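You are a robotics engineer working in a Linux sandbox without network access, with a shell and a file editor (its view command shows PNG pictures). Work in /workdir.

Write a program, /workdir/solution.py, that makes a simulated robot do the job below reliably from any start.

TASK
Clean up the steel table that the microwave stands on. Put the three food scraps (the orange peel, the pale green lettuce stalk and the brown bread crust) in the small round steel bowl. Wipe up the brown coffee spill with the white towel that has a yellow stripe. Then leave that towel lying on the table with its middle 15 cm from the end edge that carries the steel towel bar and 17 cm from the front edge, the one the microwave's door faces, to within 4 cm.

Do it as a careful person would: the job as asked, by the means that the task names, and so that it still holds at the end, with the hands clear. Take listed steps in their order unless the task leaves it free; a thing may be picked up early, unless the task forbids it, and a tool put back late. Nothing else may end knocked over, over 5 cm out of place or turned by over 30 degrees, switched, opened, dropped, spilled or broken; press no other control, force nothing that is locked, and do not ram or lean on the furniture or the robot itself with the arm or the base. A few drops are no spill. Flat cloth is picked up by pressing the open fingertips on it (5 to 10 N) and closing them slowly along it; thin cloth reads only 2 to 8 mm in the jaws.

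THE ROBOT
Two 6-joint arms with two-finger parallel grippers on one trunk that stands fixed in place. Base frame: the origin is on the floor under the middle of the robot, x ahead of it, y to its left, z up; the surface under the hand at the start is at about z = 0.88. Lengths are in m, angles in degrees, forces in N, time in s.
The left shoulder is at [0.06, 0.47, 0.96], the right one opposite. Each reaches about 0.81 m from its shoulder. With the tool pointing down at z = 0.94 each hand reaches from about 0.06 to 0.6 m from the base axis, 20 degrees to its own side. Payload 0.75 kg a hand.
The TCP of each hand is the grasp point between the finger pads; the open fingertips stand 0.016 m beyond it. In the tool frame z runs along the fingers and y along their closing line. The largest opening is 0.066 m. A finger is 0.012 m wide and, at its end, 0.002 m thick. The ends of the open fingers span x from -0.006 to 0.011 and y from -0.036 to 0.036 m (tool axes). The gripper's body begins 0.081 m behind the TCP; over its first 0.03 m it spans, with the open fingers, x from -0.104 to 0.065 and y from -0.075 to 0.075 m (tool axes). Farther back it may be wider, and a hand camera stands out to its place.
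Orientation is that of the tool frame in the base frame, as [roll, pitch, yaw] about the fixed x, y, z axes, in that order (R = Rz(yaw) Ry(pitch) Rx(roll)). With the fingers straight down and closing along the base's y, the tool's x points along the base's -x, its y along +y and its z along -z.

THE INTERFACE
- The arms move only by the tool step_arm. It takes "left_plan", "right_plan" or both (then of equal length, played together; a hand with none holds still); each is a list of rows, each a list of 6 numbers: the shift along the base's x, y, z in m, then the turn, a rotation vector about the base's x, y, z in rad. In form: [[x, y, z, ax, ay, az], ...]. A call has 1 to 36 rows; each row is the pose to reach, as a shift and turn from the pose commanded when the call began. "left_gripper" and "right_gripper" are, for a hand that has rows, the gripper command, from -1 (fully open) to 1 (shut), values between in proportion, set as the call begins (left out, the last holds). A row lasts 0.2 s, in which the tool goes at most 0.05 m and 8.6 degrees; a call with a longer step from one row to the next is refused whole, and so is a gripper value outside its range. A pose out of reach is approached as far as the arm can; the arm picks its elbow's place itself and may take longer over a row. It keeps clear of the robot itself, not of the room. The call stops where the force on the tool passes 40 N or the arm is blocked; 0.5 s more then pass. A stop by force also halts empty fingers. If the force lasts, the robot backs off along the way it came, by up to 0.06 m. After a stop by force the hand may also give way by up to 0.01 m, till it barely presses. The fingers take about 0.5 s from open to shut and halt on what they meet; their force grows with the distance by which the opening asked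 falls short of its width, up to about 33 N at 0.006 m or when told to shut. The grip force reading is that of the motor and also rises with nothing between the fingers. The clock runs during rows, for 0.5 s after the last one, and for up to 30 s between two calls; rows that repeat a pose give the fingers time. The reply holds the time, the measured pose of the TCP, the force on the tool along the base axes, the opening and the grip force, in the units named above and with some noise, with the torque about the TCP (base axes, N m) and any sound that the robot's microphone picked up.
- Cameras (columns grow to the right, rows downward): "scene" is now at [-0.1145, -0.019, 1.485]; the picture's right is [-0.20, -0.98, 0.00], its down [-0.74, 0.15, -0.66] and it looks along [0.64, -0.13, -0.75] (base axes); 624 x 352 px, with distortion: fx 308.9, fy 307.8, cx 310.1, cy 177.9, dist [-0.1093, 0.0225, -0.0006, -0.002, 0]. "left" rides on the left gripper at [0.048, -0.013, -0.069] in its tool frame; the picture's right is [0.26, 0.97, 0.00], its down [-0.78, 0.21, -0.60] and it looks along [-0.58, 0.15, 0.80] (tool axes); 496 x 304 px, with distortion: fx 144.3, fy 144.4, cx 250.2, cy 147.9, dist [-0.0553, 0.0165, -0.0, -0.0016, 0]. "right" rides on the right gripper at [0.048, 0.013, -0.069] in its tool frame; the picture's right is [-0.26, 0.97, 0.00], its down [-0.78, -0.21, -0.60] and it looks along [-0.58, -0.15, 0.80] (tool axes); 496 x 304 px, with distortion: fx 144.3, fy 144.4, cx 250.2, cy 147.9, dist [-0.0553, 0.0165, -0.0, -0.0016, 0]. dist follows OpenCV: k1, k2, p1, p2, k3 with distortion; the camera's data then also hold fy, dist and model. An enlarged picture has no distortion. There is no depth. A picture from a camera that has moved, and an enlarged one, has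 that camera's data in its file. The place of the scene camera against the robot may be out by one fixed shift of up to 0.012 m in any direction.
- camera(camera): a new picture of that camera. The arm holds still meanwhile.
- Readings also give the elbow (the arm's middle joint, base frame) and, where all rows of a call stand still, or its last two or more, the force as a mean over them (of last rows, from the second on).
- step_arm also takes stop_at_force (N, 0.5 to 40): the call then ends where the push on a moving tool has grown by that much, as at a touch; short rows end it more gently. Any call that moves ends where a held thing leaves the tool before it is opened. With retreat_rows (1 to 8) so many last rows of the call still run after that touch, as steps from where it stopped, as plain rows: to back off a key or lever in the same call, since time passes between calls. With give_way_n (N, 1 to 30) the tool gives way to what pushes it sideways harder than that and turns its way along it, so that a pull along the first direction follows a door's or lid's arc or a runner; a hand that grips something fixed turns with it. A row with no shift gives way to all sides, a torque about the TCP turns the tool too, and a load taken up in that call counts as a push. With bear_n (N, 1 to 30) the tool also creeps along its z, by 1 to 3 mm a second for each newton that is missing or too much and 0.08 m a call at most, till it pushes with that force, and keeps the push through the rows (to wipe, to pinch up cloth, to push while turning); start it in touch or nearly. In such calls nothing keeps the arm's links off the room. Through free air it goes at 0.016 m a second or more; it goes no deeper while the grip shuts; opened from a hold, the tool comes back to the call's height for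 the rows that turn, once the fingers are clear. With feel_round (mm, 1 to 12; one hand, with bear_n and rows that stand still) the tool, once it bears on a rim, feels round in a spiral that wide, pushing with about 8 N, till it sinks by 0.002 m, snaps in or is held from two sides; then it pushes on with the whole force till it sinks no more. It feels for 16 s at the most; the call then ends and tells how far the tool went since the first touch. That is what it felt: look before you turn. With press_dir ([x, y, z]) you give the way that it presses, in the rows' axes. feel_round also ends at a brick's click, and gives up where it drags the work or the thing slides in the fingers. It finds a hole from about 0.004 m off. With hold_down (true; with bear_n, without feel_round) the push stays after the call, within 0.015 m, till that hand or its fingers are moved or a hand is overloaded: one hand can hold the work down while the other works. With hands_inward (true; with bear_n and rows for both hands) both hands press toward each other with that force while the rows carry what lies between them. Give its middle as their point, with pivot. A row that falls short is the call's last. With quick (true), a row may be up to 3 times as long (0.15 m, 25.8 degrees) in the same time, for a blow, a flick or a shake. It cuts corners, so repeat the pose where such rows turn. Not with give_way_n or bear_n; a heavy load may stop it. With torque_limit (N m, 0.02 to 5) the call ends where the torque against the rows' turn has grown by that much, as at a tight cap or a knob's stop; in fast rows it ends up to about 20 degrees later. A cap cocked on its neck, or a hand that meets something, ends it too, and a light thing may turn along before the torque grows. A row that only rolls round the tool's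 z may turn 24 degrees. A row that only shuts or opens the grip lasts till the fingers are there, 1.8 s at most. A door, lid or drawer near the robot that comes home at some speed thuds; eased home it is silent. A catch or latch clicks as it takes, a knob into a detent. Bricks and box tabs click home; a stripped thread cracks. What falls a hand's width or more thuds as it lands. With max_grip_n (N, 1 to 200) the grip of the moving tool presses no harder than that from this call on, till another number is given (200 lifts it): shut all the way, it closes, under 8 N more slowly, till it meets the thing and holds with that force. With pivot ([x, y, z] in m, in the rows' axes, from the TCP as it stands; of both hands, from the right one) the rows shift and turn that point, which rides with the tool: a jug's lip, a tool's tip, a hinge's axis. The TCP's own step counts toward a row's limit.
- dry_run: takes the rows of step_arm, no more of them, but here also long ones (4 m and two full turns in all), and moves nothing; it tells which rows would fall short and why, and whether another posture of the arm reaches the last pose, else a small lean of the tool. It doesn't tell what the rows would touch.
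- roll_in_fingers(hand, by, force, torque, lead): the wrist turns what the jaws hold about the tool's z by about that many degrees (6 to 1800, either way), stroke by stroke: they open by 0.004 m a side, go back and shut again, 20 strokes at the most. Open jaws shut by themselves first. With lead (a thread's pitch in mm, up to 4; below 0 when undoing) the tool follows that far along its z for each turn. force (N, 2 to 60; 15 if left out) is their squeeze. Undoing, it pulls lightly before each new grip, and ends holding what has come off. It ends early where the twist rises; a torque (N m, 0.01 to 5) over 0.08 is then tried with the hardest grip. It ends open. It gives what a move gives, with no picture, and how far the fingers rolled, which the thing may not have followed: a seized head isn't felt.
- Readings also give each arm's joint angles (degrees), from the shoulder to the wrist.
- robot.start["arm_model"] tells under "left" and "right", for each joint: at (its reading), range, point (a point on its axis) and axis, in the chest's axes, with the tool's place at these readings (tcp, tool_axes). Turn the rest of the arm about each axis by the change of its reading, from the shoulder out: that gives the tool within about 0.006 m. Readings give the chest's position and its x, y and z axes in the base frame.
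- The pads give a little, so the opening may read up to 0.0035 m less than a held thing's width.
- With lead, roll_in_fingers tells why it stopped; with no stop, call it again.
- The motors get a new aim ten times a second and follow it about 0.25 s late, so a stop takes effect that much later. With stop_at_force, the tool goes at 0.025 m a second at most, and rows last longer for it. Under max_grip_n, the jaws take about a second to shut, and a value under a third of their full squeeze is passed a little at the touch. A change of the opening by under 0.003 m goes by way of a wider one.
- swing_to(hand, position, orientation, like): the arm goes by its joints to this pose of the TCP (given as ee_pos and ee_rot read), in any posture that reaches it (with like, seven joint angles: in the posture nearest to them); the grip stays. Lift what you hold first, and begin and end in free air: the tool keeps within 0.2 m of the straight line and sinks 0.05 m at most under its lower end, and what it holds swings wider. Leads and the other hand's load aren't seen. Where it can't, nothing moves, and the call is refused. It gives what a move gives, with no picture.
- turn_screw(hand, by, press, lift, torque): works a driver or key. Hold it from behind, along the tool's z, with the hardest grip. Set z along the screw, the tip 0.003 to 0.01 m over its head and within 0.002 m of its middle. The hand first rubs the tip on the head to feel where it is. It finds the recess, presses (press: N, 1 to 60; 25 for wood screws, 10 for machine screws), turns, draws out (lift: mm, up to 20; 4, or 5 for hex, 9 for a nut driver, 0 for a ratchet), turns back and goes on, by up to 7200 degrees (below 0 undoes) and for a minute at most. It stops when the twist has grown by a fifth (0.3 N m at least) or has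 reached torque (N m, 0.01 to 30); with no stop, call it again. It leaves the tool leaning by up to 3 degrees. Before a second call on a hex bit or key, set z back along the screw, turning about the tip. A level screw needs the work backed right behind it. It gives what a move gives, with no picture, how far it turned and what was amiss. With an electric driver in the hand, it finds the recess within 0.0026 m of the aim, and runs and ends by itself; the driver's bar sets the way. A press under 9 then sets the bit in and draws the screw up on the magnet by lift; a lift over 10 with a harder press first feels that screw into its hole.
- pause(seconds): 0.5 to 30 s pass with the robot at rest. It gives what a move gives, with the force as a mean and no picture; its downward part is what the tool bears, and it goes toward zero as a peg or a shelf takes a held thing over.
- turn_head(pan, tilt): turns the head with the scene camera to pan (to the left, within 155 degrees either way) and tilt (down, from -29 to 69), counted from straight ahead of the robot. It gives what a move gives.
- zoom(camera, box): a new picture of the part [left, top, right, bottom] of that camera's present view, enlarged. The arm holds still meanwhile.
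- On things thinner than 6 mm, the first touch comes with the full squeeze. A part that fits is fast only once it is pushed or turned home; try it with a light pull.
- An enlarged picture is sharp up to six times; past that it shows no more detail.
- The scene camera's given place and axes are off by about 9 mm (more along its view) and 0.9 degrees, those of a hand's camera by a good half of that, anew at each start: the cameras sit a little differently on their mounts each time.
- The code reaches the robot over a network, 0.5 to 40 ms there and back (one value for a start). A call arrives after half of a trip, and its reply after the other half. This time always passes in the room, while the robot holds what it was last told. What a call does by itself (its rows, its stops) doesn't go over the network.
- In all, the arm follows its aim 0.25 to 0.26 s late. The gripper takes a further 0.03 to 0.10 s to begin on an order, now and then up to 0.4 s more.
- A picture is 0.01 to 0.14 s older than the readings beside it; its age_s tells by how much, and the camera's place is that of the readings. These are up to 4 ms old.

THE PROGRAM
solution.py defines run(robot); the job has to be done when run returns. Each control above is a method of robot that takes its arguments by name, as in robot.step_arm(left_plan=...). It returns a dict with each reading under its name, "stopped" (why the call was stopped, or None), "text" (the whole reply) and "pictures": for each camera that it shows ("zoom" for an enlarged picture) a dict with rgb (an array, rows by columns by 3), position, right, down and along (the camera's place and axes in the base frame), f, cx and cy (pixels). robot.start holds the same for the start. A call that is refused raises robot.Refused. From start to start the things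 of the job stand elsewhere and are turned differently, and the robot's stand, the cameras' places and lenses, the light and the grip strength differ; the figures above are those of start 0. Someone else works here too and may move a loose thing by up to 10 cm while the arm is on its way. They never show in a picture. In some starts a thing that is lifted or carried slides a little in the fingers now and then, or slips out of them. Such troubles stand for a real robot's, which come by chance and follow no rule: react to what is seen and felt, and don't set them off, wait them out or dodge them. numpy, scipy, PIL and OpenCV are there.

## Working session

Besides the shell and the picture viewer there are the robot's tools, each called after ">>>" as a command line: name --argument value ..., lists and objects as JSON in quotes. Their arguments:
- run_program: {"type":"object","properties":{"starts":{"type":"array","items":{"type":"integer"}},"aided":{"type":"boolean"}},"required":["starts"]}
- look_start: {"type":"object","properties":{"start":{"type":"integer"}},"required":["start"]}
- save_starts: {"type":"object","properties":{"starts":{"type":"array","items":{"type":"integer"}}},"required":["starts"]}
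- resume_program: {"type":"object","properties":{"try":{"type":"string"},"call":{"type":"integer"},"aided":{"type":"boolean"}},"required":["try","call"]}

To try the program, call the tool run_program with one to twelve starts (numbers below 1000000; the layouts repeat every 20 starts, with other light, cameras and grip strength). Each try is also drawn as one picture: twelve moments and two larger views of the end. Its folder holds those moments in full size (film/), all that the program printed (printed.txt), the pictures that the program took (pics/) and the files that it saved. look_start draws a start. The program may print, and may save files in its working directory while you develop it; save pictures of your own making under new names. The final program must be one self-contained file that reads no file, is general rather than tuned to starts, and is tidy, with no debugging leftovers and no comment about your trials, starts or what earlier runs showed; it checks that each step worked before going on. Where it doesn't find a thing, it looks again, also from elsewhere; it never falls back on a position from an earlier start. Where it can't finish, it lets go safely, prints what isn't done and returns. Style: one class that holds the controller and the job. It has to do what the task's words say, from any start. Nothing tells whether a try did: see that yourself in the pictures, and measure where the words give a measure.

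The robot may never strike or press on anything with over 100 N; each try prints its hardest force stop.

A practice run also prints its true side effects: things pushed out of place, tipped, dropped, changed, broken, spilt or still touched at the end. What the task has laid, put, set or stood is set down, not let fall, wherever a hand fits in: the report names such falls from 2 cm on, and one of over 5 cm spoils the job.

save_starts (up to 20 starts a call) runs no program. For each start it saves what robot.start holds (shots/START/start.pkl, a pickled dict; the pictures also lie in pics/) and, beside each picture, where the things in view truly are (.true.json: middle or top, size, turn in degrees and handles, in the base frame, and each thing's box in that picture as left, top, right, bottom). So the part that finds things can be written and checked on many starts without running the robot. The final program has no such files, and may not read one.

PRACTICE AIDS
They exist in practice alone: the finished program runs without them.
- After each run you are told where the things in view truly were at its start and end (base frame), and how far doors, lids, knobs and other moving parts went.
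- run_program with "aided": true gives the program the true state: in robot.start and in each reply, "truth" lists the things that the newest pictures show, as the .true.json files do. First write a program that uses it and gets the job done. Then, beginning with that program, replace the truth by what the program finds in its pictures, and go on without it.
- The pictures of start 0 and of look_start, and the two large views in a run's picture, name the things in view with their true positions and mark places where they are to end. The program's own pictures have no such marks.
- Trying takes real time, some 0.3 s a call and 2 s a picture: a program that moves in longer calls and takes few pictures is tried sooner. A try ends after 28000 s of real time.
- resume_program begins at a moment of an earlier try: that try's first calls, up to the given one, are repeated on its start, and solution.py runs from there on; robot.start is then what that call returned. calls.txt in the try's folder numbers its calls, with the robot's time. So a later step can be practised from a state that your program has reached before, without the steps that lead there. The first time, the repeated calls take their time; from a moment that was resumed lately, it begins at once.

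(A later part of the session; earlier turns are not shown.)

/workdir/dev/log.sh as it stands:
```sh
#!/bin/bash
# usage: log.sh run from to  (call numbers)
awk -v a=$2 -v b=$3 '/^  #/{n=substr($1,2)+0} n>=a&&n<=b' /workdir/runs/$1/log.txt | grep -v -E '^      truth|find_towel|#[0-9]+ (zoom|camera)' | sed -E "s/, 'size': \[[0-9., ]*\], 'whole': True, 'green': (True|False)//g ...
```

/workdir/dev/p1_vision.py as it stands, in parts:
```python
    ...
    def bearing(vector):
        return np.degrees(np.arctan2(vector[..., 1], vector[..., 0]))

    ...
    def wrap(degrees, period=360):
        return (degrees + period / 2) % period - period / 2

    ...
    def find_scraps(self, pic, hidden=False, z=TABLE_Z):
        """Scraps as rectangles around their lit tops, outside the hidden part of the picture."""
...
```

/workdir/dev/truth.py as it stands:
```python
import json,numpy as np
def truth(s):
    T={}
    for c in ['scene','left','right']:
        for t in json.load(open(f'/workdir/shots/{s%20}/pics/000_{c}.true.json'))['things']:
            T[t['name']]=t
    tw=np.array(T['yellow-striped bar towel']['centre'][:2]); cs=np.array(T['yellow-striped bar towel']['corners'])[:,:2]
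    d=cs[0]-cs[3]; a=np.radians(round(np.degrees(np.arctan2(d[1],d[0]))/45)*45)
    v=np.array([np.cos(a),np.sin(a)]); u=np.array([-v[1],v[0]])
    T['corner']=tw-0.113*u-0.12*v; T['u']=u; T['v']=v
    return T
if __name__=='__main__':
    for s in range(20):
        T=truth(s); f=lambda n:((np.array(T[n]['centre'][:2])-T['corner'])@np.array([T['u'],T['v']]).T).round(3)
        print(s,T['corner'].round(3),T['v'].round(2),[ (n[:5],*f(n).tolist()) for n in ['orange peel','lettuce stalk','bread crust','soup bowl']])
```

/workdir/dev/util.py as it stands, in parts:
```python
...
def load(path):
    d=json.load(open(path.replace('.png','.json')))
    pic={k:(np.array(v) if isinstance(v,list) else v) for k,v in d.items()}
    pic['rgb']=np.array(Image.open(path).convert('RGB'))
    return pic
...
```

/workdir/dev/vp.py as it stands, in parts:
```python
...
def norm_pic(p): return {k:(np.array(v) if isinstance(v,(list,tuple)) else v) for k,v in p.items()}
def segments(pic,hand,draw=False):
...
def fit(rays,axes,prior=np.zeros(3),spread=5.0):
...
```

View /workdir/view/p1.png

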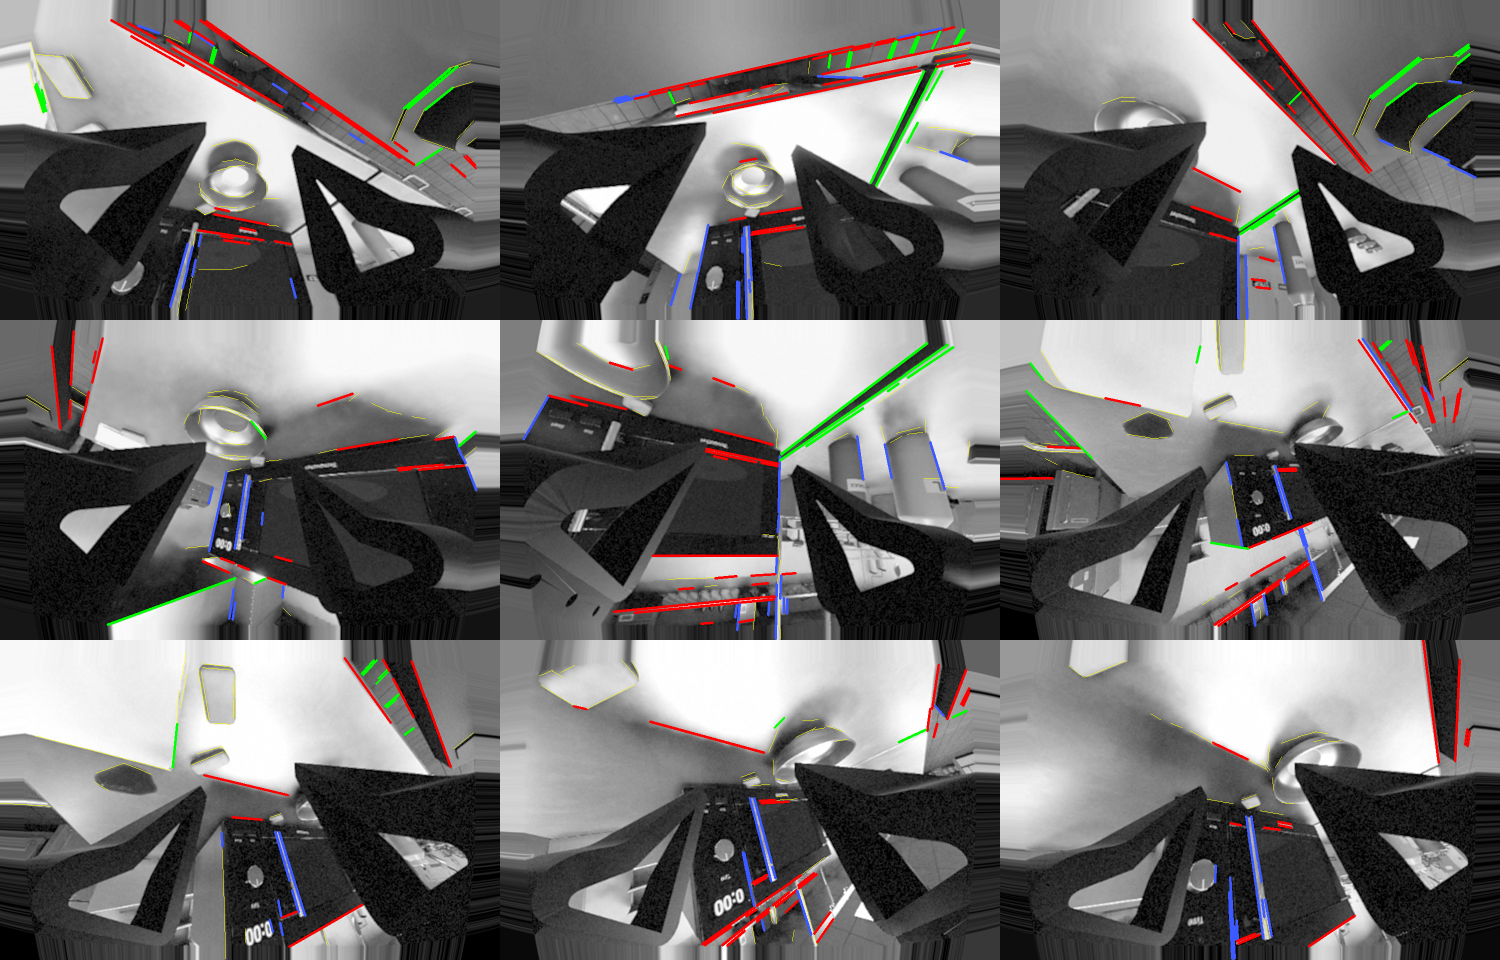

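```bash
cd /workdir && cat > dev/vp2.py <<'E'
from vp import *
def chain(model,q):
    R=Rot.identity(); t=np.zeros(3); pts=[];axs=[]
    for j in range(7):
        p=R.apply(model['point'][j])+t; a=R.apply(model['axis'][j]); pts.append(p); axs.append(a)
        D=Rot.from_rotvec(a*np.radians(q[j]-model['at'][j])); R=D*R; t=D.apply(t-p)+p
    return np.array(pts),np.array(axs),R.apply(model['tcp'])+t
def gather(run):
    s=int(run.split('start')[1]); D=pickle.load(open(f'runs/{run}/cal.pkl','rb')); T=truth(s)
    start=pickle.load(open(f'shots/{s%20}/start.pkl','rb')); chest=np.array(start['chest position'])
    class R: pass
    r=R(); r.start=start; c=TC(r); c.corner=T['corner']; c.axes=np.array([T['u'],T['v']])
    axes=np.array([np.r_[T['u'],0],np.r_[T['v'],0],[0,0,1]]); out=[]
    for d in D['data']:
        h=d['hand']; pic=norm_pic(d['pic']); x,sd,a,inl=fit(segments(pic,h),axes)
        pts,axs,tcp=chain(start['arm_model'][h],d['read'][h+'_joint angles']); p=d['pose'][:3]
        Rx=Rot.from_rotvec(x); q=dict(pic)
        for k in('right','down','along'): q[k]=Rx.apply(pic[k])
        q['position']=p+Rx.apply(pic['position']-p); marks=[]
        for sc in c.find_scraps(q):
            t=min([t for t in d['truth'] if t['name'] in('orange peel','lettuce stalk','bread crust')],key=lambda t:np.linalg.norm(sc['xy']-t['centre'][:2]),default=None)
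            if t and sc['whole'] and np.linalg.norm(sc['xy']-t['centre'][:2])<0.04 and abs(np.log(sc['size'].prod()/np.prod(t['size'][:2])))<0.35: marks.append((sc['xy'],np.array(t['centre'][:2]),t['name']))
        out.append(dict(h=h,x=x,sd=sd,pts=pts+chest,axs=axs,tcp=tcp+chest,p=p,pic=q,raw=pic,marks=marks,R=Rot.from_euler('xyz',d['read'][h+'_ee_rot'],degrees=True),pose=d['pose'],sh=D['shoulder'][h],q=d['read'][h+'_joint angles']))
    return out
if __name__=='__main__':
    A={r:gather(r) for r in sys.argv[1:]}; pickle.dump(A,open('view/cal_all.pkl','wb'))
    st=pickle.load(open('shots/0/start.pkl','rb')); np.set_printoptions(formatter=None,precision=3)
    print({k:np.array(v) for k,v in st['arm_model']['left'].items()})
E
python3 dev/vp2.py 019_start111 019_start118 019_start100 019_start104 && cat > dev/vp3.py <<'E'
from vp2 import *
A=pickle.load(open('view/cal_all.pkl','rb')); J=[0,1,3,4,5,6]
for run,rows in A.items():
  for h in('left','right'):
    R=[r for r in rows if r['h']==h and r['sd'].max()<0.7]
    if len(R)<5: continue
    M=np.vstack([np.hstack([r['axs'][J].T,r['R'].as_matrix()]) for r in R]); y=np.degrees(np.concatenate([r['x'] for r in R]))
    P=np.diag([1/3]*6+[1/0.5]*3)*0.4; d=np.linalg.lstsq(np.vstack([M,P]),np.r_[y,np.zeros(9)],rcond=None)[0]
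    print(run,h,len(R),'joints',d[:6],'mount',d[6:],'rms',np.std(M@d-y).round(2))
    for r in R:
        az=TC.bearing(r['p']-r['sh']); Ra=Rot.from_euler('z',-az,degrees=True)
        dp=(np.cross(r['axs'][J],r['p']-r['pts'][J])*np.radians(d[:6])[:,None]).sum(0)
        if r['marks']: print(f"    r{np.hypot(*(r['p']-r['sh'])[:2]):.2f} z{r['p'][2]:.2f} tw{TC.wrap(r['pose'][3]-az):4.0f} L{r['pose'][4]:3.0f} true-seen",' '.join(f"{m[2][:3]}{Ra.apply(np.r_[m[1]-m[0],0])[:2]*1e3} d{np.linalg.norm(m[1]-r['pic']['position'][:2])/(r['pic']['position'][2]-0.893):.1f}" for m in r['marks']),' byjoints',Ra.apply(dp)*1e3)
E
python3 dev/vp3.py
```

```text
{'at': array([ 60.83,  23.46,   0.  ,  45.99,   0.04, 111.37,  60.72]), 'range': array([[-175.,  175.],
       [-104.,   70.],
       [   0.,    0.],
       [   2.,  178.],
       [-175.,  175.],
       [-105.,  126.],
       [-175.,  175.]]), 'point': array([[ 0.06 ,  0.47 , -0.048],
       [ 0.06 ,  0.47 ,  0.   ],
       [ 0.06 ,  0.47 ,  0.   ],
       [ 0.145,  0.318,  0.252],
       [ 0.236,  0.154,  0.322],
       [ 0.282,  0.073,  0.357],
       [ 0.281,  0.074,  0.252]]), 'axis': array([[ 0.   ,  0.   , -1.   ],
       [ 0.873,  0.487,  0.   ],
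       [ 0.   ,  0.   ,  0.   ],
       [ 0.873,  0.487,  0.   ],
       [-0.456,  0.818, -0.351],
       [ 0.873,  0.487, -0.001],
       [ 0.007, -0.012,  1.   ]]), 'slides': array([False, False, False, False, False, False, False]), 'tcp': array([0.28 , 0.075, 0.157]), 'tool_axes': array([[-1.   ,  0.001,  0.007],
       [ 0.001,  1.   ,  0.012],
       [-0.007,  0.012, -1.   ]])}
019_start111 left 14 joints [ -1.3   0.2   0.2   2.6   2.6  -2.4] mount [ -0.1  -0.1   0.1] rms 0.31
    r0.39 z1.03 tw  -0 L -1 true-seen let[ -5.8  11.0] d0.7 bre[ -4.2   9.9] d1.4  byjoints [ -9.9   0.2  -3.0]
    r0.34 z1.03 tw   0 L -1 true-seen bre[ -1.9   6.8] d1.5  byjoints [ -9.8  -1.2  -2.6]
    r0.23 z1.08 tw  85 L 23 true-seen ora[ -7.6   4.7] d0.8 let[-17.6   9.3] d1.2 bre[-11.2  -0.8] d1.8  byjoints [-11.6  -0.0  -4.4]
    r0.27 z1.05 tw   1 L -1 true-seen ora[ -5.0   8.4] d0.4  byjoints [ -9.5  -3.1  -2.0]
    r0.32 z1.07 tw  -0 L 19 true-seen let[ -7.1   4.9] d0.7 bre[ -6.4  -0.7] d1.2  byjoints [ -8.9  -1.2  -5.9]
    r0.29 z1.07 tw  85 L  2 true-seen let[ -4.6  -5.3] d0.5 ora[ -6.0  -7.2] d0.4  byjoints [ -9.7  -2.1  -2.6]
    r0.31 z1.07 tw  46 L -0 true-seen ora[ -4.8   1.6] d0.4 let[ -3.8   1.1] d0.5 bre[ -3.4  -1.9] d0.9  byjoints [ -9.5  -2.0  -2.5]
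    r0.28 z1.07 tw -85 L 41 true-seen bre[ 12.7  -6.7] d1.2  byjoints [ -4.9  -2.8   5.5]
    r0.31 z1.09 tw   1 L -1 true-seen bre[ -4.7  -3.8] d1.1  byjoints [ -9.3  -2.0  -2.4]
    r0.39 z1.04 tw -45 L  1 true-seen let[  2.8  -0.5] d1.9  byjoints [ -9.5  -0.2  -2.7]
019_start118 left 14 joints [ -0.2   0.0   0.0   1.7   2.9  -2.7] mount [  0.0  -0.0   0.1] rms 0.22
    r0.48 z1.04 tw  85 L  1 true-seen ora[ -2.4  12.7] d1.1 bre[ -6.7  13.0] d1.7  byjoints [-10.3  -3.7  -0.2]
    r0.53 z1.06 tw   0 L 18 true-seen bre[ -3.9   5.7] d1.1  byjoints [ -9.7  -3.5  -3.4]
    r0.44 z1.09 tw  -0 L  0 true-seen ora[ -0.9   5.0] d1.2 let[ -1.8   7.8] d1.3  byjoints [-10.2  -3.9  -0.2]
    r0.41 z1.07 tw  45 L  0 true-seen bre[ -3.1  12.1] d1.5  byjoints [-10.3  -4.0  -0.1]
    r0.42 z1.06 tw  -1 L 38 true-seen ora[ -2.0   6.2] d2.0 bre[ -7.0   5.2] d1.5  byjoints [ -7.9  -2.8  -6.3]
    r0.38 z1.05 tw -44 L  1 true-seen bre[ -2.5   0.5] d1.3 ora[ -0.3   0.5] d1.9 let[ -3.8   3.8] d1.9  byjoints [-10.2  -4.5  -0.0]
    r0.39 z1.04 tw  -0 L 39 true-seen ora[  0.9   6.0] d2.5 bre[ -8.8   5.9] d1.9  byjoints [ -8.1  -1.9  -6.7]
    r0.32 z1.08 tw  45 L  1 true-seen bre[ -0.9  11.3] d1.4  byjoints [-10.3  -4.3  -0.4]
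    r0.41 z1.07 tw   0 L 39 true-seen ora[ -3.3  12.3] d2.2 bre[ -8.3   9.2] d1.4  byjoints [ -8.0  -2.5  -6.6]
    r0.37 z1.06 tw  45 L 41 true-seen bre[ -5.5  12.6] d1.7  byjoints [-10.3   3.8  -5.0]
    r0.38 z1.01 tw -84 L 21 true-seen bre[  6.4   1.5] d1.7 ora[ 10.9 -22.5] d3.0  byjoints [ -8.6  -6.0   2.5]
019_start118 right 14 joints [ -1.0   0.1   0.1   3.3  -1.6   2.0] mount [ -0.1  -0.0   0.1] rms 0.29
    r0.35 z1.01 tw  85 L 40 true-seen let[  6.6   8.4] d1.3 ora[  5.5  11.7] d1.2  byjoints [  9.8  -0.1   4.0]
    r0.34 z1.06 tw   0 L 38 true-seen let[  3.9   2.5] d1.0 bre[  5.4  -1.3] d2.4  byjoints [  4.1   2.2   1.9]
    r0.33 z1.00 tw -45 L 41 true-seen ora[ -9.1   8.4] d1.2 let[-13.5  13.0] d1.9  byjoints [ -1.5   3.4  -7.6]
    r0.39 z1.10 tw  -0 L 41 true-seen let[  2.2   1.9] d0.7 bre[ -3.6   1.6] d1.8  byjoints [  4.2   1.8   2.2]
    r0.40 z1.01 tw  -0 L 20 true-seen ora[  2.0   4.4] d0.3 let[  0.3   4.6] d0.8 bre[ -9.2   2.3] d2.4  byjoints [  4.9   2.9   0.5]
    r0.41 z1.05 tw  45 L 40 true-seen bre[ 15.5  -2.7] d2.1  byjoints [  7.8  -2.8   5.8]
    r0.47 z1.05 tw   1 L 20 true-seen let[  1.6   4.1] d0.5 bre[  1.7   1.9] d1.5  byjoints [  5.1   2.7   0.4]
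    r0.48 z1.00 tw  -0 L 39 true-seen bre[ 13.4  -6.2] d2.5  byjoints [  3.9  -2.1   1.8]
    r0.50 z1.05 tw   0 L 41 true-seen bre[ -1.2   0.0] d1.7  byjoints [  4.0  -1.4   2.0]
    r0.45 z1.07 tw  44 L  1 true-seen bre[ -5.0  10.0] d1.4  byjoints [  5.7   3.7  -0.9]
    r0.52 z1.02 tw   1 L 19 true-seen bre[ -6.4   5.8] d1.5  byjoints [  4.9   1.9  -0.0]
    r0.50 z1.02 tw  -0 L 40 true-seen bre[  5.1  -2.7] d2.1  byjoints [  4.0  -1.8   1.9]
    r0.51 z1.05 tw  -0 L 42 true-seen bre[  2.6  -1.2] d2.0  byjoints [  3.9  -1.6   1.9]
    r0.49 z1.03 tw   0 L 39 true-seen bre[  1.4   0.8] d2.3  byjoints [  4.1  -1.3   1.9]
019_start100 left 8 joints [ -0.1   0.3   0.3   2.5   0.2   1.7] mount [  0.1   0.0  -0.0] rms 0.17
    r0.65 z1.00 tw  -0 L 39 true-seen ora[-10.2   7.5] d0.7 bre[-11.1   9.3] d1.8 let[ -1.6   9.8] d2.5  byjoints [ -1.3  -5.4  -5.4]
    r0.64 z1.03 tw   0 L 41 true-seen bre[-12.7   4.6] d1.4 let[ -5.9   4.7] d2.0  byjoints [ -1.0  -5.6  -5.4]
    r0.62 z0.99 tw   0 L 39 true-seen ora[ -4.7   3.6] d0.9 bre[ -2.2   5.4] d1.9  byjoints [ -1.4  -4.9  -5.3]
    r0.63 z1.05 tw  -0 L 42 true-seen bre[-12.3   5.5] d1.3 let[ -6.3   4.8] d1.8  byjoints [ -0.8  -5.7  -5.4]
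    r0.63 z0.99 tw  -0 L 39 true-seen bre[ -4.6   0.8] d1.9 let[ 19.5   7.8] d2.7  byjoints [ -1.3  -5.2  -5.3]
    r0.65 z1.00 tw   0 L 41 true-seen bre[-11.8   1.3] d2.0  byjoints [ -1.2  -5.3  -5.4]
    r0.65 z1.00 tw   0 L 40 true-seen bre[-12.4   5.6] d2.0  byjoints [ -1.2  -5.4  -5.4]
    r0.65 z0.99 tw   0 L 39 true-seen bre[-11.7   3.8] d2.2  byjoints [ -1.3  -5.4  -5.4]
019_start100 right 14 joints [  0.2   0.7   0.7  -0.1  -0.2  -2.4] mount [ -0.1   0.1  -0.1] rms 0.24
    r0.42 z1.02 tw -45 L -0 true-seen let[ -0.7   0.8] d1.7  byjoints [ -1.2   0.8  -8.3]
    r0.44 z1.06 tw  84 L  1 true-seen let[ -5.5   4.1] d0.9 ora[ -4.9   4.5] d1.1  byjoints [ -0.1   0.9  -8.5]
    r0.46 z1.09 tw  46 L -1 true-seen ora[ -5.3   5.9] d1.0 bre[-11.6   5.2] d1.0  byjoints [  0.5   0.9  -8.6]
    r0.48 z1.00 tw  84 L  1 true-seen let[ -6.4   3.9] d1.0 ora[ -2.5   7.9] d1.5  byjoints [ -1.2   1.0  -9.0]
    r0.46 z1.09 tw -85 L 40 true-seen let[  3.8  -6.3] d1.3  byjoints [  0.8   1.2  -7.9]
    r0.48 z1.04 tw  -1 L -0 true-seen let[  0.5   3.6] d1.0 bre[  0.3   1.9] d1.0  byjoints [ -0.4   1.0  -9.0]
    r0.49 z1.00 tw   1 L 39 true-seen ora[  2.6   3.1] d1.9 let[ -1.1   4.7] d1.8  byjoints [ -2.1   1.2 -10.0]
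    r0.50 z1.07 tw  44 L 22 true-seen let[ -6.0   7.0] d0.9 ora[-10.5  12.6] d1.2 bre[ -7.4   6.1] d1.1  byjoints [  0.0   1.0  -9.7]
    r0.50 z1.10 tw   1 L 20 true-seen ora[  0.8   2.1] d0.7 let[ -2.2   5.1] d1.0 bre[ -2.4   1.9] d0.9  byjoints [  0.5   1.0  -9.7]
    r0.55 z1.09 tw  -0 L 39 true-seen let[ -2.9   6.4] d0.8 bre[ -4.9   4.6] d0.9  byjoints [  0.2   1.3 -10.9]
    r0.56 z1.09 tw  -0 L 41 true-seen let[  1.6  -1.5] d1.2 bre[  1.1  -0.1] d1.0  byjoints [  0.3   1.3 -11.1]
    r0.57 z1.03 tw  -0 L 39 true-seen let[  2.3   0.6] d1.7 bre[  1.9   3.6] d1.4  byjoints [ -1.0   1.4 -11.1]
    r0.59 z1.04 tw   0 L 41 true-seen let[  0.2   6.4] d1.4 bre[ -1.4   6.6] d1.1  byjoints [ -0.8   1.5 -11.4]
019_start104 left 14 joints [ -0.5   0.3   0.3   1.9  -2.8  -3.8] mount [ -0.1  -0.3   0.1] rms 0.3
    r0.61 z1.04 tw  -0 L 39 true-seen ora[  4.9  -5.3] d1.1 bre[  0.6   0.8] d1.4  byjoints [  7.0  -0.4   0.4]
    r0.51 z1.00 tw -45 L 20 true-seen ora[ 17.8  -9.0] d1.8 bre[ 17.1   2.4] d1.7  byjoints [  9.3  -0.3  -0.9]
    r0.48 z1.05 tw  84 L  1 true-seen bre[  6.1  -9.7] d1.1 let[  3.9  -8.4] d0.5  byjoints [  9.3  -2.9  -4.9]
    r0.53 z1.06 tw  -0 L 38 true-seen ora[  8.1 -21.8] d1.7  byjoints [  7.3  -0.5   0.9]
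    r0.48 z1.05 tw -45 L  2 true-seen ora[  7.7 -13.3] d1.6  byjoints [  9.5  -2.8  -3.9]
    r0.51 z1.04 tw  -1 L 18 true-seen ora[  6.7 -19.6] d1.7  byjoints [  8.7  -2.5  -1.8]
    r0.49 z1.04 tw   0 L 40 true-seen ora[  8.9 -19.5] d2.1  byjoints [  6.8  -0.3   1.2]
    r0.43 z1.09 tw  45 L  2 true-seen ora[ 13.9 -16.5] d1.2  byjoints [  9.6  -3.4  -4.2]
    r0.42 z1.00 tw   1 L -2 true-seen bre[  8.8  -5.3] d1.8  byjoints [  8.7  -3.3  -4.2]
    r0.47 z0.99 tw  -0 L  1 true-seen bre[  7.0  -7.2] d1.8  byjoints [  8.7  -3.0  -4.0]
    r0.52 z1.07 tw  -0 L 39 true-seen bre[  1.1  -8.2] d1.5  byjoints [  7.2  -0.7   1.0]
    r0.49 z1.01 tw -84 L 21 true-seen ora[ 10.3 -24.2] d2.6  byjoints [  9.9  -1.2  -2.2]
    r0.38 z1.05 tw  -1 L 38 true-seen ora[ 17.0 -16.8] d2.5 bre[ 11.5  -5.9] d2.3  byjoints [  7.0  -1.4   1.6]
019_start104 right 14 joints [ -0.9  -0.0  -0.0   0.9  -0.4  -1.4] mount [ -0.2  -0.7  -0.0] rms 0.29
    r0.40 z1.09 tw  85 L -1 true-seen ora[ -3.5   4.2] d1.0 bre[ -1.3   2.7] d1.3 let[ -0.8  11.2] d1.8  byjoints [  1.3  -3.1   0.0]
    r0.40 z1.02 tw  85 L -0 true-seen ora[ -1.8   7.8] d1.2 let[  5.9  20.8] d2.4  byjoints [  1.3  -3.0   0.1]
    r0.35 z1.03 tw  85 L  0 true-seen ora[  2.4   6.3] d1.1  byjoints [  1.3  -2.3   0.1]
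    r0.32 z1.09 tw   0 L -1 true-seen ora[  0.5   9.4] d0.6  byjoints [  1.2  -1.8  -0.1]
    r0.45 z1.10 tw  44 L 21 true-seen ora[ -4.9   7.2] d0.8 bre[ -1.2   5.1] d1.1  byjoints [  1.5  -4.2   1.3]
    r0.33 z0.99 tw -45 L 40 true-seen bre[-10.5   9.4] d2.6  byjoints [ -0.4  -2.8  -1.6]
    r0.40 z1.09 tw  -0 L 41 true-seen bre[ -4.1   5.1] d1.3  byjoints [  1.0  -4.1   0.9]
    r0.42 z1.01 tw  -0 L 20 true-seen let[  6.2  14.8] d2.1  byjoints [  1.2  -3.8   0.5]
    r0.48 z1.05 tw   0 L 20 true-seen let[  4.4  12.2] d1.3 bre[  0.1   5.6] d0.9  byjoints [  1.2  -4.6   0.6]
    r0.49 z1.00 tw   0 L 39 true-seen bre[ -4.1   4.2] d1.5  byjoints [  1.0  -6.0   0.9]
    r0.47 z1.09 tw  85 L 23 true-seen bre[ -0.9  -4.1] d0.7 let[  3.8   3.9] d1.2  byjoints [  1.5  -4.6   1.3]
    r0.49 z1.02 tw   0 L 38 true-seen bre[ -7.2   3.9] d1.3  byjoints [  1.0  -5.8   0.9]
    r0.50 z1.04 tw  -0 L 40 true-seen bre[ -7.2   3.5] d1.2  byjoints [  1.0  -5.8   0.9]
    r0.49 z1.01 tw -85 L 43 true-seen ora[  0.4   4.7] d1.3 bre[  2.3  10.4] d1.8  byjoints [  0.4  -5.2  -2.1]
```

```bash
cd /workdir && for r in 017_start118 017_start111; do echo == $r; grep -m1 "^locate_table" runs/$r/log.txt | cut -c1-200; grep -E "STOP|^travel|^check_scrap|^choose|^sink|TROUBLE" runs/$r/log.txt | sed -E "s/, 'size': \[[0-9., ]*\], 'whole': True, 'green': (True|False)//g; s/STOP.*row/STOP row/; s/: the force.*//; s/'xy': //g; s/'turn': //g" | grep -v "was stopped" | head -44 | cut -c1-150; done
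```

```text
== 017_start118
locate_table [] -> None [[0.2128, -0.3962], [0.9999, 0.0131], [0.3703, 0.3438]]
choose_scrap [] -> [{[0.3868, -0.1657], 137.3236}, 'left', True] 
travel ['left', [0.3511, -0.1203, 0.9839, -52.6764, 48.0], {[0.3868, -0.1657], 137.3236}] -> None 
check_scrap TROUBLE a scrap is no longer where it was
pick_up TROUBLE a scrap is no longer where it was
choose_scrap [] -> [{[0.3868, -0.1657], 137.3236}, 'left', True] 
travel ['left', [0.3512, -0.1204, 0.9839, -52.6764, 48.0], {[0.3868, -0.1657], 137.3236}] -> None 
check_scrap TROUBLE a scrap is no longer where it was
pick_up TROUBLE a scrap is no longer where it was
choose_scrap [] -> [{[0.3868, -0.1657], 137.3236}, 'left', True] 
travel ['left', [0.3512, -0.1204, 0.9839, -52.6764, 48.0], {[0.3868, -0.1657], 137.3236}] -> None 
check_scrap ['left', {[0.3868, -0.1657], 137.3236}] -> None [0.0, 0.0]
check_scrap ['left', {[0.3868, -0.1657], 137.3236}] -> None [0.0, 0.0]
sink ['left', [0.3782, -0.1558, 0.8989, -52.6764, 48.0]] -> 0.0062 
travel ['left', [0.3363, 0.1425, 0.98, -33.9683, 35.0]] -> None 
sink ['left', [0.3778, 0.1146, 0.915, -33.9683, 35.0]] -> 0.0012 
choose_scrap [] -> [{[0.3022, -0.1791], 23.8564}, 'left', True] 
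travel ['left', [0.2822, -0.134, 0.9842, -66.1436, 44.0], {[0.3022, -0.1791], 23.8564}] -> None 
check_scrap ['left', {[0.3186, -0.2148], 25.4663}] -> None [0.0164, -0.0357]
travel ['left', [0.3001, -0.1761, 0.9639, -64.5337, 48.0], {[0.3186, -0.2148], 25.4663}] -> None 
check_scrap ['left', {[0.3138, -0.2096], 27.5726}] -> None [0.0117, -0.0304]
check_scrap ['left', {[0.3131, -0.2077], 26.9097}] -> None [0.0109, -0.0285]
sink ['left', [0.307, -0.196, 0.8989, -62.4274, 48.0]] -> 0.021 
pick_up TROUBLE the fingers touched something above the table
choose_scrap [] -> [{[0.3131, -0.2077], 23.8564}, 'right', True] 
travel ['right', [0.3044, -0.2115, 0.9638, 23.8564, 20.0], {[0.3131, -0.2077], 23.8564}] -> None 
check_scrap ['right', {[0.3267, -0.1988], 27.7793}] -> None [0.0246, -0.0197]
check_scrap ['right', {[0.3248, -0.1974], 28.062}] -> None [0.0226, -0.0183]
sink ['right', [0.3286, -0.1954, 0.8988, 27.7793, 20.0]] -> 0.0003 
travel ['right', [0.3848, 0.049, 0.98, 58.8894, 40.0]] -> None 
sink ['right', [0.4106, 0.0918, 0.915, 58.8894, 40.0]] -> 0.0353 
put_in_bowl TROUBLE the scrap touched something above the bowl
travel ['right', [0.3165, -0.2018, 0.9638, 27.7793, 20.0]] -> None 
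sink ['right', [0.3286, -0.1954, 0.8988, 27.7793, 20.0]] -> -0.0001 
choose_scrap [] -> [{[0.3289, -0.202], 22.4834}, 'right', True] 
travel ['right', [0.3289, -0.202, 0.961, -67.5166, 0.0], {[0.3289, -0.202], 22.4834}] -> None 
check_scrap ['right', {[0.3306, -0.2008], 26.4111}] -> None [0.0243, -0.0171]
check_scrap ['right', {[0.3303, -0.2002], 26.8362}] -> None [0.024, -0.0165]
sink ['right', [0.3303, -0.2002, 0.896, -63.5889, 0.0]] -> 0.001 
travel ['right', [0.3767, 0.0533, 0.98, 58.8086, 40.0]] -> None 
sink ['right', [0.4026, 0.0961, 0.909, 58.8086, 40.0]] -> 0.0026 
choose_scrap [] -> [{[0.542, 0.0618], 56.8438}, 'left', True] 
travel ['left', [0.4967, 0.0759, 0.9639, -13.1562, 48.0], {[0.542, 0.0618], 56.8438}] -> None 
check_scrap TROUBLE a scrap is no longer where it was
pick_up TROUBLE a scrap is no longer where it was
== 017_start111
locate_table [] -> None [[0.2085, 0.2049], [1.0, 0.0087], [0.355, 0.3312]]
choose_scrap [] -> [{[0.2408, 0.4605], 117.5229}, 'left', True] 
travel ['left', [0.2408, 0.4605, 0.981, -62.4771, 0.0], {[0.2408, 0.4605], 117.5229}] -> None 
check_scrap ['left', {[0.2676, 0.4608], 117.7077}] -> None [0.0268, 0.0003]
travel ['left', [0.2676, 0.4608, 0.961, -62.2923, 0.0], {[0.2676, 0.4608], 117.7077}] -> None 
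check_scrap ['left', {[0.2661, 0.46], 116.8421}] -> None [0.0253, -0.0005]
check_scrap ['left', {[0.2631, 0.459], 116.948}] -> None [0.0223, -0.0016]
sink ['left', [0.2631, 0.459, 0.896, -63.1579, 0.0]] -> 0.002 
travel ['left', [0.2966, 0.5765, 0.98, 39.8907, 0.0]] -> None 
sink ['left', [0.3349, 0.6086, 0.909, 39.8907, 0.0]] -> 0.0021 
choose_scrap [] -> [{[0.4716, 0.4259], 112.9992}, 'left', True] 
travel ['left', [0.4716, 0.4259, 0.961, -67.0008, 0.0], {[0.4716, 0.4259], 112.9992}] -> None 
check_scrap ['left', {[0.4803, 0.4191], 111.5614}] -> None [0.031, -0.0084]
check_scrap ['left', {[0.4787, 0.4175], 111.1055}] -> None [0.0295, -0.0099]
sink ['left', [0.4787, 0.4175, 0.896, -68.4386, 0.0]] -> 0.002 
travel ['left', [0.3042, 0.5625, 0.98, 22.9396, 0.0]] -> None 
sink ['left', [0.3502, 0.582, 0.909, 22.9396, 0.0]] -> 0.0078 
choose_scrap [] -> [{[0.5225, 0.5638], 168.7533}, 'left', True] 
travel ['left', [0.5048, 0.5249, 0.9639, 63.7533, 48.0], {[0.5225, 0.5638], 168.7533}] -> None 
check_scrap TROUBLE a scrap is no longer where it was
pick_up TROUBLE a scrap is no longer where it was
choose_scrap [] -> [{[0.5226, 0.5637], 169.4438}, 'left', True] 
travel ['left', [0.499, 0.5112, 0.9839, 64.4438, 48.0], {[0.5226, 0.5637], 169.4438}] -> None 
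check_scrap ['left', {[0.5481, 0.5728], 166.3055}] -> None [0.055, -0.0008]
travel ['left', [0.5317, 0.5332, 0.9639, 66.3055, 48.0], {[0.5481, 0.5728], 166.3055}] -> None 
check_scrap ['left', {[0.5434, 0.5716], 164.9913}] -> None [0.0503, -0.002]
  #101 t131.5 l n5 d[  6.  30. -40.]  [0.5286, 0.5287, 0.9651] [-177.2, 47.6, -110.6] F [-9.8, -2.3, 2.7] w 0.0631 0.2 STOP row 5 (left hand)
choose_scrap [] -> [{[0.5433, 0.5717], 168.7533}, 'left', True] 
travel ['left', [0.5255, 0.5328, 0.9639, 63.7533, 48.0], {[0.5433, 0.5717], 168.7533}] -> None 
check_scrap ['left', {[0.5438, 0.5721], 164.188}] -> None [0.0508, -0.0016]
  #110 t148.8 l n5 d[  8.  30. -34.]  [0.5318, 0.5448, 0.9454] [-179.5, 48.4, -119.5] F [-9.9, -3.4, 3.4] w 0.0631 0.0 STOP row 5 (left hand)
choose_scrap [] -> [{[0.5438, 0.5721], 168.7533}, 'left', True] 
travel ['left', [0.5139, 0.5746, 0.9639, -6.2467, 48.0], {[0.5438, 0.5721], 168.7533}] -> None 
check_scrap ['left', {[0.5277, 0.5691], 166.0744}] -> None [0.0347, -0.0046]
check_scrap ['left', {[0.5233, 0.5678], 166.0744}] -> None [0.0303, -0.0059]
sink ['left', [0.5229, 0.5664, 0.8989, -3.9256, 48.0]] -> 0.0003 
travel ['left', [0.305, 0.5753, 0.98, 23.5531, 28.0]] -> None 
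  #141 t185.2 l n1 d[-3.  0. -9.]  [0.3575, 0.5949, 0.9321] [-178.6, 32.5, -154.8] F [-2.6, -1.3, 4.3] w 0.0401 2.8 STOP row 1 (left hand)
travel ['left', [0.4933, 0.5685, 0.9639, -3.9256, 48.0]] -> None 
sink ['left', [0.5229, 0.5664, 0.8989, -3.9256, 48.0]] -> 0.0005 
choose_scrap [] -> [{[0.5231, 0.5668], 170.8236}, 'left', True] 
travel ['left', [0.4932, 0.5683, 0.9639, -4.1764, 48.0], {[0.5231, 0.5668], 170.8236}] -> None 
check_scrap ['left', {[0.5261, 0.5695], 170.2334}] -> None [0.0333, -0.0032]
check_scrap ['left', {[0.5219, 0.567], 170.2334}] -> None [0.0292, -0.0057]
sink ['left', [0.5217, 0.5664, 0.8989, -4.7666, 48.0]] -> 0.0005 
```

```bash
cd /workdir && dev/log.sh 017_start111 133 143 170; dev/log.sh 017_start111 168 176 170; echo; grep -n -A12 "^ABOVE" runs/017_start118/log.txt | grep -v truth | sed -n 13,24p | cut -c1-150; ls runs/017_start111/c13*left.png runs/017_start111/c17*left.png
```

```text
  #133 t179.8 l n5 d[53. 23. -4.]  [0.3476, 0.5948, 0.9758] [-179.9, 27.8, -156.0] F [-11.2, -3.6, -2.4] w 0.0408 5.0  
ABOVE left [0.3476, 0.5948, 0.9758, 23.9534, 27.8001] [0.3471, 0.5952]
  #135 t180.6 l n1 d[  3.   0. -11.]  [0.3545, 0.5979, 0.971] [180.0, 28.6, -155.9] F [-1.5, 0.7, 7.4] w 0.0408 4.7  
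  #136 t181.3 l n1 d[ -3.  -3. -11.]  [0.3523, 0.5956, 0.9608] [179.9, 28.6, -156.0] F [-0.2, 2.1, 8.5] w 0.0408 5.1  
  #137 t182.0 l n1 d[ -1.  -0. -11.]  [0.3508, 0.5945, 0.9494] [-180.0, 28.6, -156.0] F [-0.1, 0.4, 8.7] w 0.0408 4.8  
  #138 t182.7 l n1 d[  0.   0. -11.]  [0.3505, 0.5948, 0.9391] [179.8, 28.7, -156.1] F [-0.2, 0.6, 9.2] w 0.0408 4.9  
  #139 t183.4 l n1 d[  0.   0. -11.]  [0.3529, 0.5955, 0.9323] [180.0, 29.5, -156.0] F [-1.9, -0.5, 15.3] w 0.0411 4.7  
  #140 t184.2 l n1 d[-2. -0. -9.]  [0.3547, 0.5948, 0.9304] [-179.2, 30.8, -155.2] F [-4.4, -4.8, 28.3] w 0.0406 3.8  
  #141 t185.2 l n1 d[-3.  0. -9.]  [0.3575, 0.5949, 0.9321] [-178.6, 32.5, -154.8] F [-2.6, -1.3, 4.3] w 0.0401 2.8 STOP stopped in row 1 (left hand): the force on the to
sink TROUBLE the left hand was stopped (stopped in row 1 (left hand): the force on the tool passed its limit at 40 N (the readings are from after the stop); the commanded
put_in_bowl TROUBLE the left hand was stopped (stopped in row 1 (left hand): the force on the tool passed its limit at 40 N (the readings are from after the stop); the co
  #142 t186.7 l n5 d[-0. -0. 49.]  [0.355, 0.5951, 0.9697] [179.7, 31.2, -155.7] F [0.5, 2.3, -10.9] w 0.0396 4.4  
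  #143 t188.7 l n7 d[142. -25. -10.]  [0.4949, 0.5692, 0.9675] [-179.7, 48.6, 176.0] F [-11.2, -6.7, -1.2] w 0.0396 4.7  
travel ['left', [0.4933, 0.5685, 0.9639, -3.9256, 48.0]] 
  #168 t216.7 l n1 d[  0.   0. -10.]  [0.5223, 0.5661, 0.9141] [179.3, 49.5, 175.1] F [2.2, -0.9, 4.0] w 0.0656 0.1  
  #169 t217.4 l n1 d[ 0.  0. -6.]  [0.5223, 0.5668, 0.9086] [179.7, 49.5, 175.6] F [2.1, -0.6, 4.3] w 0.0656 0.2  
  #170 t218.1 l n1 d[ 0.  0. -4.]  [0.5219, 0.5663, 0.9035] [-179.5, 49.3, 176.2] F [0.8, -2.6, 4.8] w 0.0656 0.0  
  #171 t218.8 l n1 d[ 0.  0. -4.]  [0.5217, 0.5668, 0.8999] [179.9, 49.5, 175.5] F [2.1, 0.3, 4.1] w 0.0656 0.1  
  #172 t219.5 l n1 d[0. 0. 2.]  [0.5211, 0.5667, 0.8994] [-179.8, 49.3, 175.9] F [0.8, 0.4, 2.1] w 0.0656 0.0  
sink ['left', [0.5217, 0.5664, 0.8989, -4.7666, 48.0]] -> 0.0005 
  #173 t223.3 l n7 d[0. 0. 0.] {'max_grip_n': 5, 'left_gripper': 1.0} [0.5204, 0.5666, 0.8985] [-179.6, 49.3, 175.9] F [1.9, -0.9, 3.0] w 0.0399 5.4  
  #174 t224.4 l n3 d[ 7.  3. 44.]  [0.5232, 0.5682, 0.9228] [-179.7, 49.2, 176.1] F [0.4, 0.1, -7.9] w 0.0399 5.2  
  #175 t225.9 l n5 d[-39.  -2.  31.]  [0.4916, 0.5665, 0.9624] [179.6, 47.9, 175.0] F [15.8, 4.3, -4.6] w 0.0399 5.1  
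pick_up ['left', {[0.5219, 0.567], 170.2334}] 
  #176 t228.7 l n9 d[-189.    9.    9.]  [0.3043, 0.5748, 0.9798] [179.6, 19.7, -157.1] F [12.6, 4.2, 1.6] w 0.0399 5.5  
travel ['left', [0.305, 0.5767, 0.98, 23.6769, 20.0]] 

--
203:ABOVE right [0.4111, 0.0936, 0.977, 59.3, 40.7] [0.4019, 0.0967]
204-  #108 camera {'camera': 'right'}
206-  #109 t178.0 r n1 d[ -0.  -2. -11.]  [0.4118, 0.0946, 0.9724] [180.0, 41.3, -120.7] F [4.4, 7.0, 6.3] w 0.0337 4.9  
207-  #110 t178.8 r n1 d[ -1.  -3. -11.]  [0.4098, 0.0911, 0.9545] [179.9, 40.7, -120.8] F [6.9, 11.4, 4.8] w 0.0337 5.2  
208-  #111 t179.6 r n1 d[  0.   0. -11.]  [0.41, 0.0918, 0.9504] [179.9, 41.2, -120.8] F [3.6, 4.0, 5.1] w 0.0337 5.2  
209-  #112 t180.4 r n1 d[0. 0. 9.]  [0.4097, 0.0896, 0.9503] [-179.8, 40.4, -120.6] F [-12.7, -21.9, -4.1] w 0.0337 5.9  
210-sink ['right', [0.4106, 0.0918, 0.915, 58.8894, 40.0]] -> 0.0353 
211-put_in_bowl TROUBLE the scrap touched something above the bowl
212-  #113 t181.5 r n3 d[ 0.  0. 49.]  [0.4106, 0.0919, 0.9723] [-179.8, 40.1, -120.7] F [-0.6, -3.8, -9.7] w 0.0337 5.0  
213-  #114 t185.1 r n15 d[-100. -302.  -39.]  [0.3107, -0.2061, 0.9651] [-177.8, 19.6, -150.9] F [7.9, 11.5, -0.8] w 0.0337 5.4  
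214-travel ['right', [0.3165, -0.2018, 0.9638, 27.7793, 20.0]] -> None 
runs/017_start111/c134_left.png
runs/017_start111/c179_left.png
```

```bash
cd /workdir && python3 dev/test_plan.py | grep -E "start| f(1?[0-9]|2[0-7]) " | cut -c1-200 | paste -s -d' ' | sed -E 's/start ([0-9]+) +(ora|let|bre)/\nS\1 \2/g; s/start [0-9]+//g'; grep -E "STOP|^travel|^check_scrap " runs/017_start118/log.txt | sed -E "s/, 'size': \[[0-9., ]*\], 'whole': True, 'green': (True|False)//g; s/STOP.*row/STOP row/; s/: the force.*//; s/'xy': //g; s/'turn': //g" | tail -n +21 | head -24 | cut -c1-150
```

```text
        
S8 bre | l 8.7 rel10 sk-10 L44 w66 f25 b13 l88 drop 2.9 L10 z0.915 | r 1.2 rel15 sk0 L36 w66 f33 b51 l39 drop 2.6 L0 z0.915  
S10 bre | l -- | r 3.5 rel-1 sk-5 L44 w66 f24 b252 l53 drop inf 
S11 bre | l 9.4 rel-19 sk5 L48 w66 f21 b10 l68 drop 3.4 L20 z0.909 | r --      
S17 bre | l -- | r 15.7 rel3 sk-20 L48 w66 f17 b158 l55 drop inf 
S18 bre | l 30.9 rel26 sk20 L48 w66 f8 b2 l179 drop 3.7 L28 z0.915 | r -- 
check_scrap ['right', {[0.3303, -0.2002], 26.8362}] -> None [0.024, -0.0165]
travel ['right', [0.3767, 0.0533, 0.98, 58.8086, 40.0]] -> None 
travel ['left', [0.4967, 0.0759, 0.9639, -13.1562, 48.0], {[0.542, 0.0618], 56.8438}] -> None 
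check_scrap TROUBLE a scrap is no longer where it was
travel ['left', [0.4823, 0.0793, 0.9839, -13.1562, 48.0], {[0.5421, 0.0618], 56.8438}] -> None 
check_scrap ['left', {[0.5412, 0.0403], 56.8438}] -> None [0.0231, -0.038]
travel ['left', [0.4959, 0.0544, 0.9639, -13.1562, 48.0], {[0.5412, 0.0403], 56.8438}] -> None 
check_scrap ['left', {[0.5408, 0.0412], 56.8438}] -> None [0.0227, -0.0371]
  #182 t287.2 l n6 d[ 33.  -7. -43.]  [0.5173, 0.0401, 0.9394] [-176.0, 48.1, 171.2] F [2.4, -7.8, 2.7] w 0.066 0.0 STOP row 6 (left hand)
travel ['left', [0.4951, 0.0551, 0.9639, -12.5266, 48.0], {[0.5406, 0.0415], 57.4734}] -> None 
check_scrap ['left', {[0.548, 0.0403], 57.4734}] -> None [0.0301, -0.0383]
  #191 t307.0 l n5 d[ 36.  -8. -26.]  [0.5178, 0.0363, 0.9463] [-174.1, 48.5, 174.4] F [1.9, -9.6, 2.9] w 0.066 0.0 STOP row 5 (left hand)
travel ['left', [0.5076, 0.0542, 0.9639, -17.1393, 48.0], {[0.548, 0.0404], 57.8607}] -> None 
check_scrap TROUBLE a scrap is no longer where it was
travel ['left', [0.4934, 0.0586, 0.9839, -17.1393, 48.0], {[0.548, 0.0404], 57.8607}] -> None 
check_scrap ['left', {[0.5414, 0.041], 57.8607}] -> None [0.0234, -0.0376]
  #208 t345.0 l n6 d[ 35. -12. -47.]  [0.5177, 0.0378, 0.9492] [-175.0, 48.4, 168.9] F [-1.6, -3.2, -1.2] w 0.066 0.0 STOP row 6 (left hand)
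travel ['left', [0.501, 0.0549, 0.9639, -17.2112, 48.0], {[0.5414, 0.041], 57.7888}] -> None 
check_scrap ['left', {[0.5483, 0.0406], 57.7888}] -> None [0.0304, -0.038]
  #217 t364.8 l n5 d[ 38.  -8. -25.]  [0.5171, 0.0383, 0.9481] [-175.6, 48.2, 168.2] F [2.1, -7.6, 2.5] w 0.066 0.1 STOP row 5 (left hand)
travel ['left', [0.5079, 0.0544, 0.9639, -17.1393, 48.0], {[0.5483, 0.0406], 57.8607}] -> None 
check_scrap ['left', {[0.5527, 0.0388], 57.8607}] -> None [0.0347, -0.0398]
  #226 t384.7 l n5 d[ 33.  -6. -24.]  [0.516, 0.039, 0.954] [-174.8, 47.6, 169.5] F [-3.3, -2.8, 4.0] w 0.066 0.0 STOP row 5 (left hand)
travel ['left', [0.5075, 0.0525, 0.9639, -13.1561, 48.0], {[0.5528, 0.0385], 56.8439}] -> None 
```

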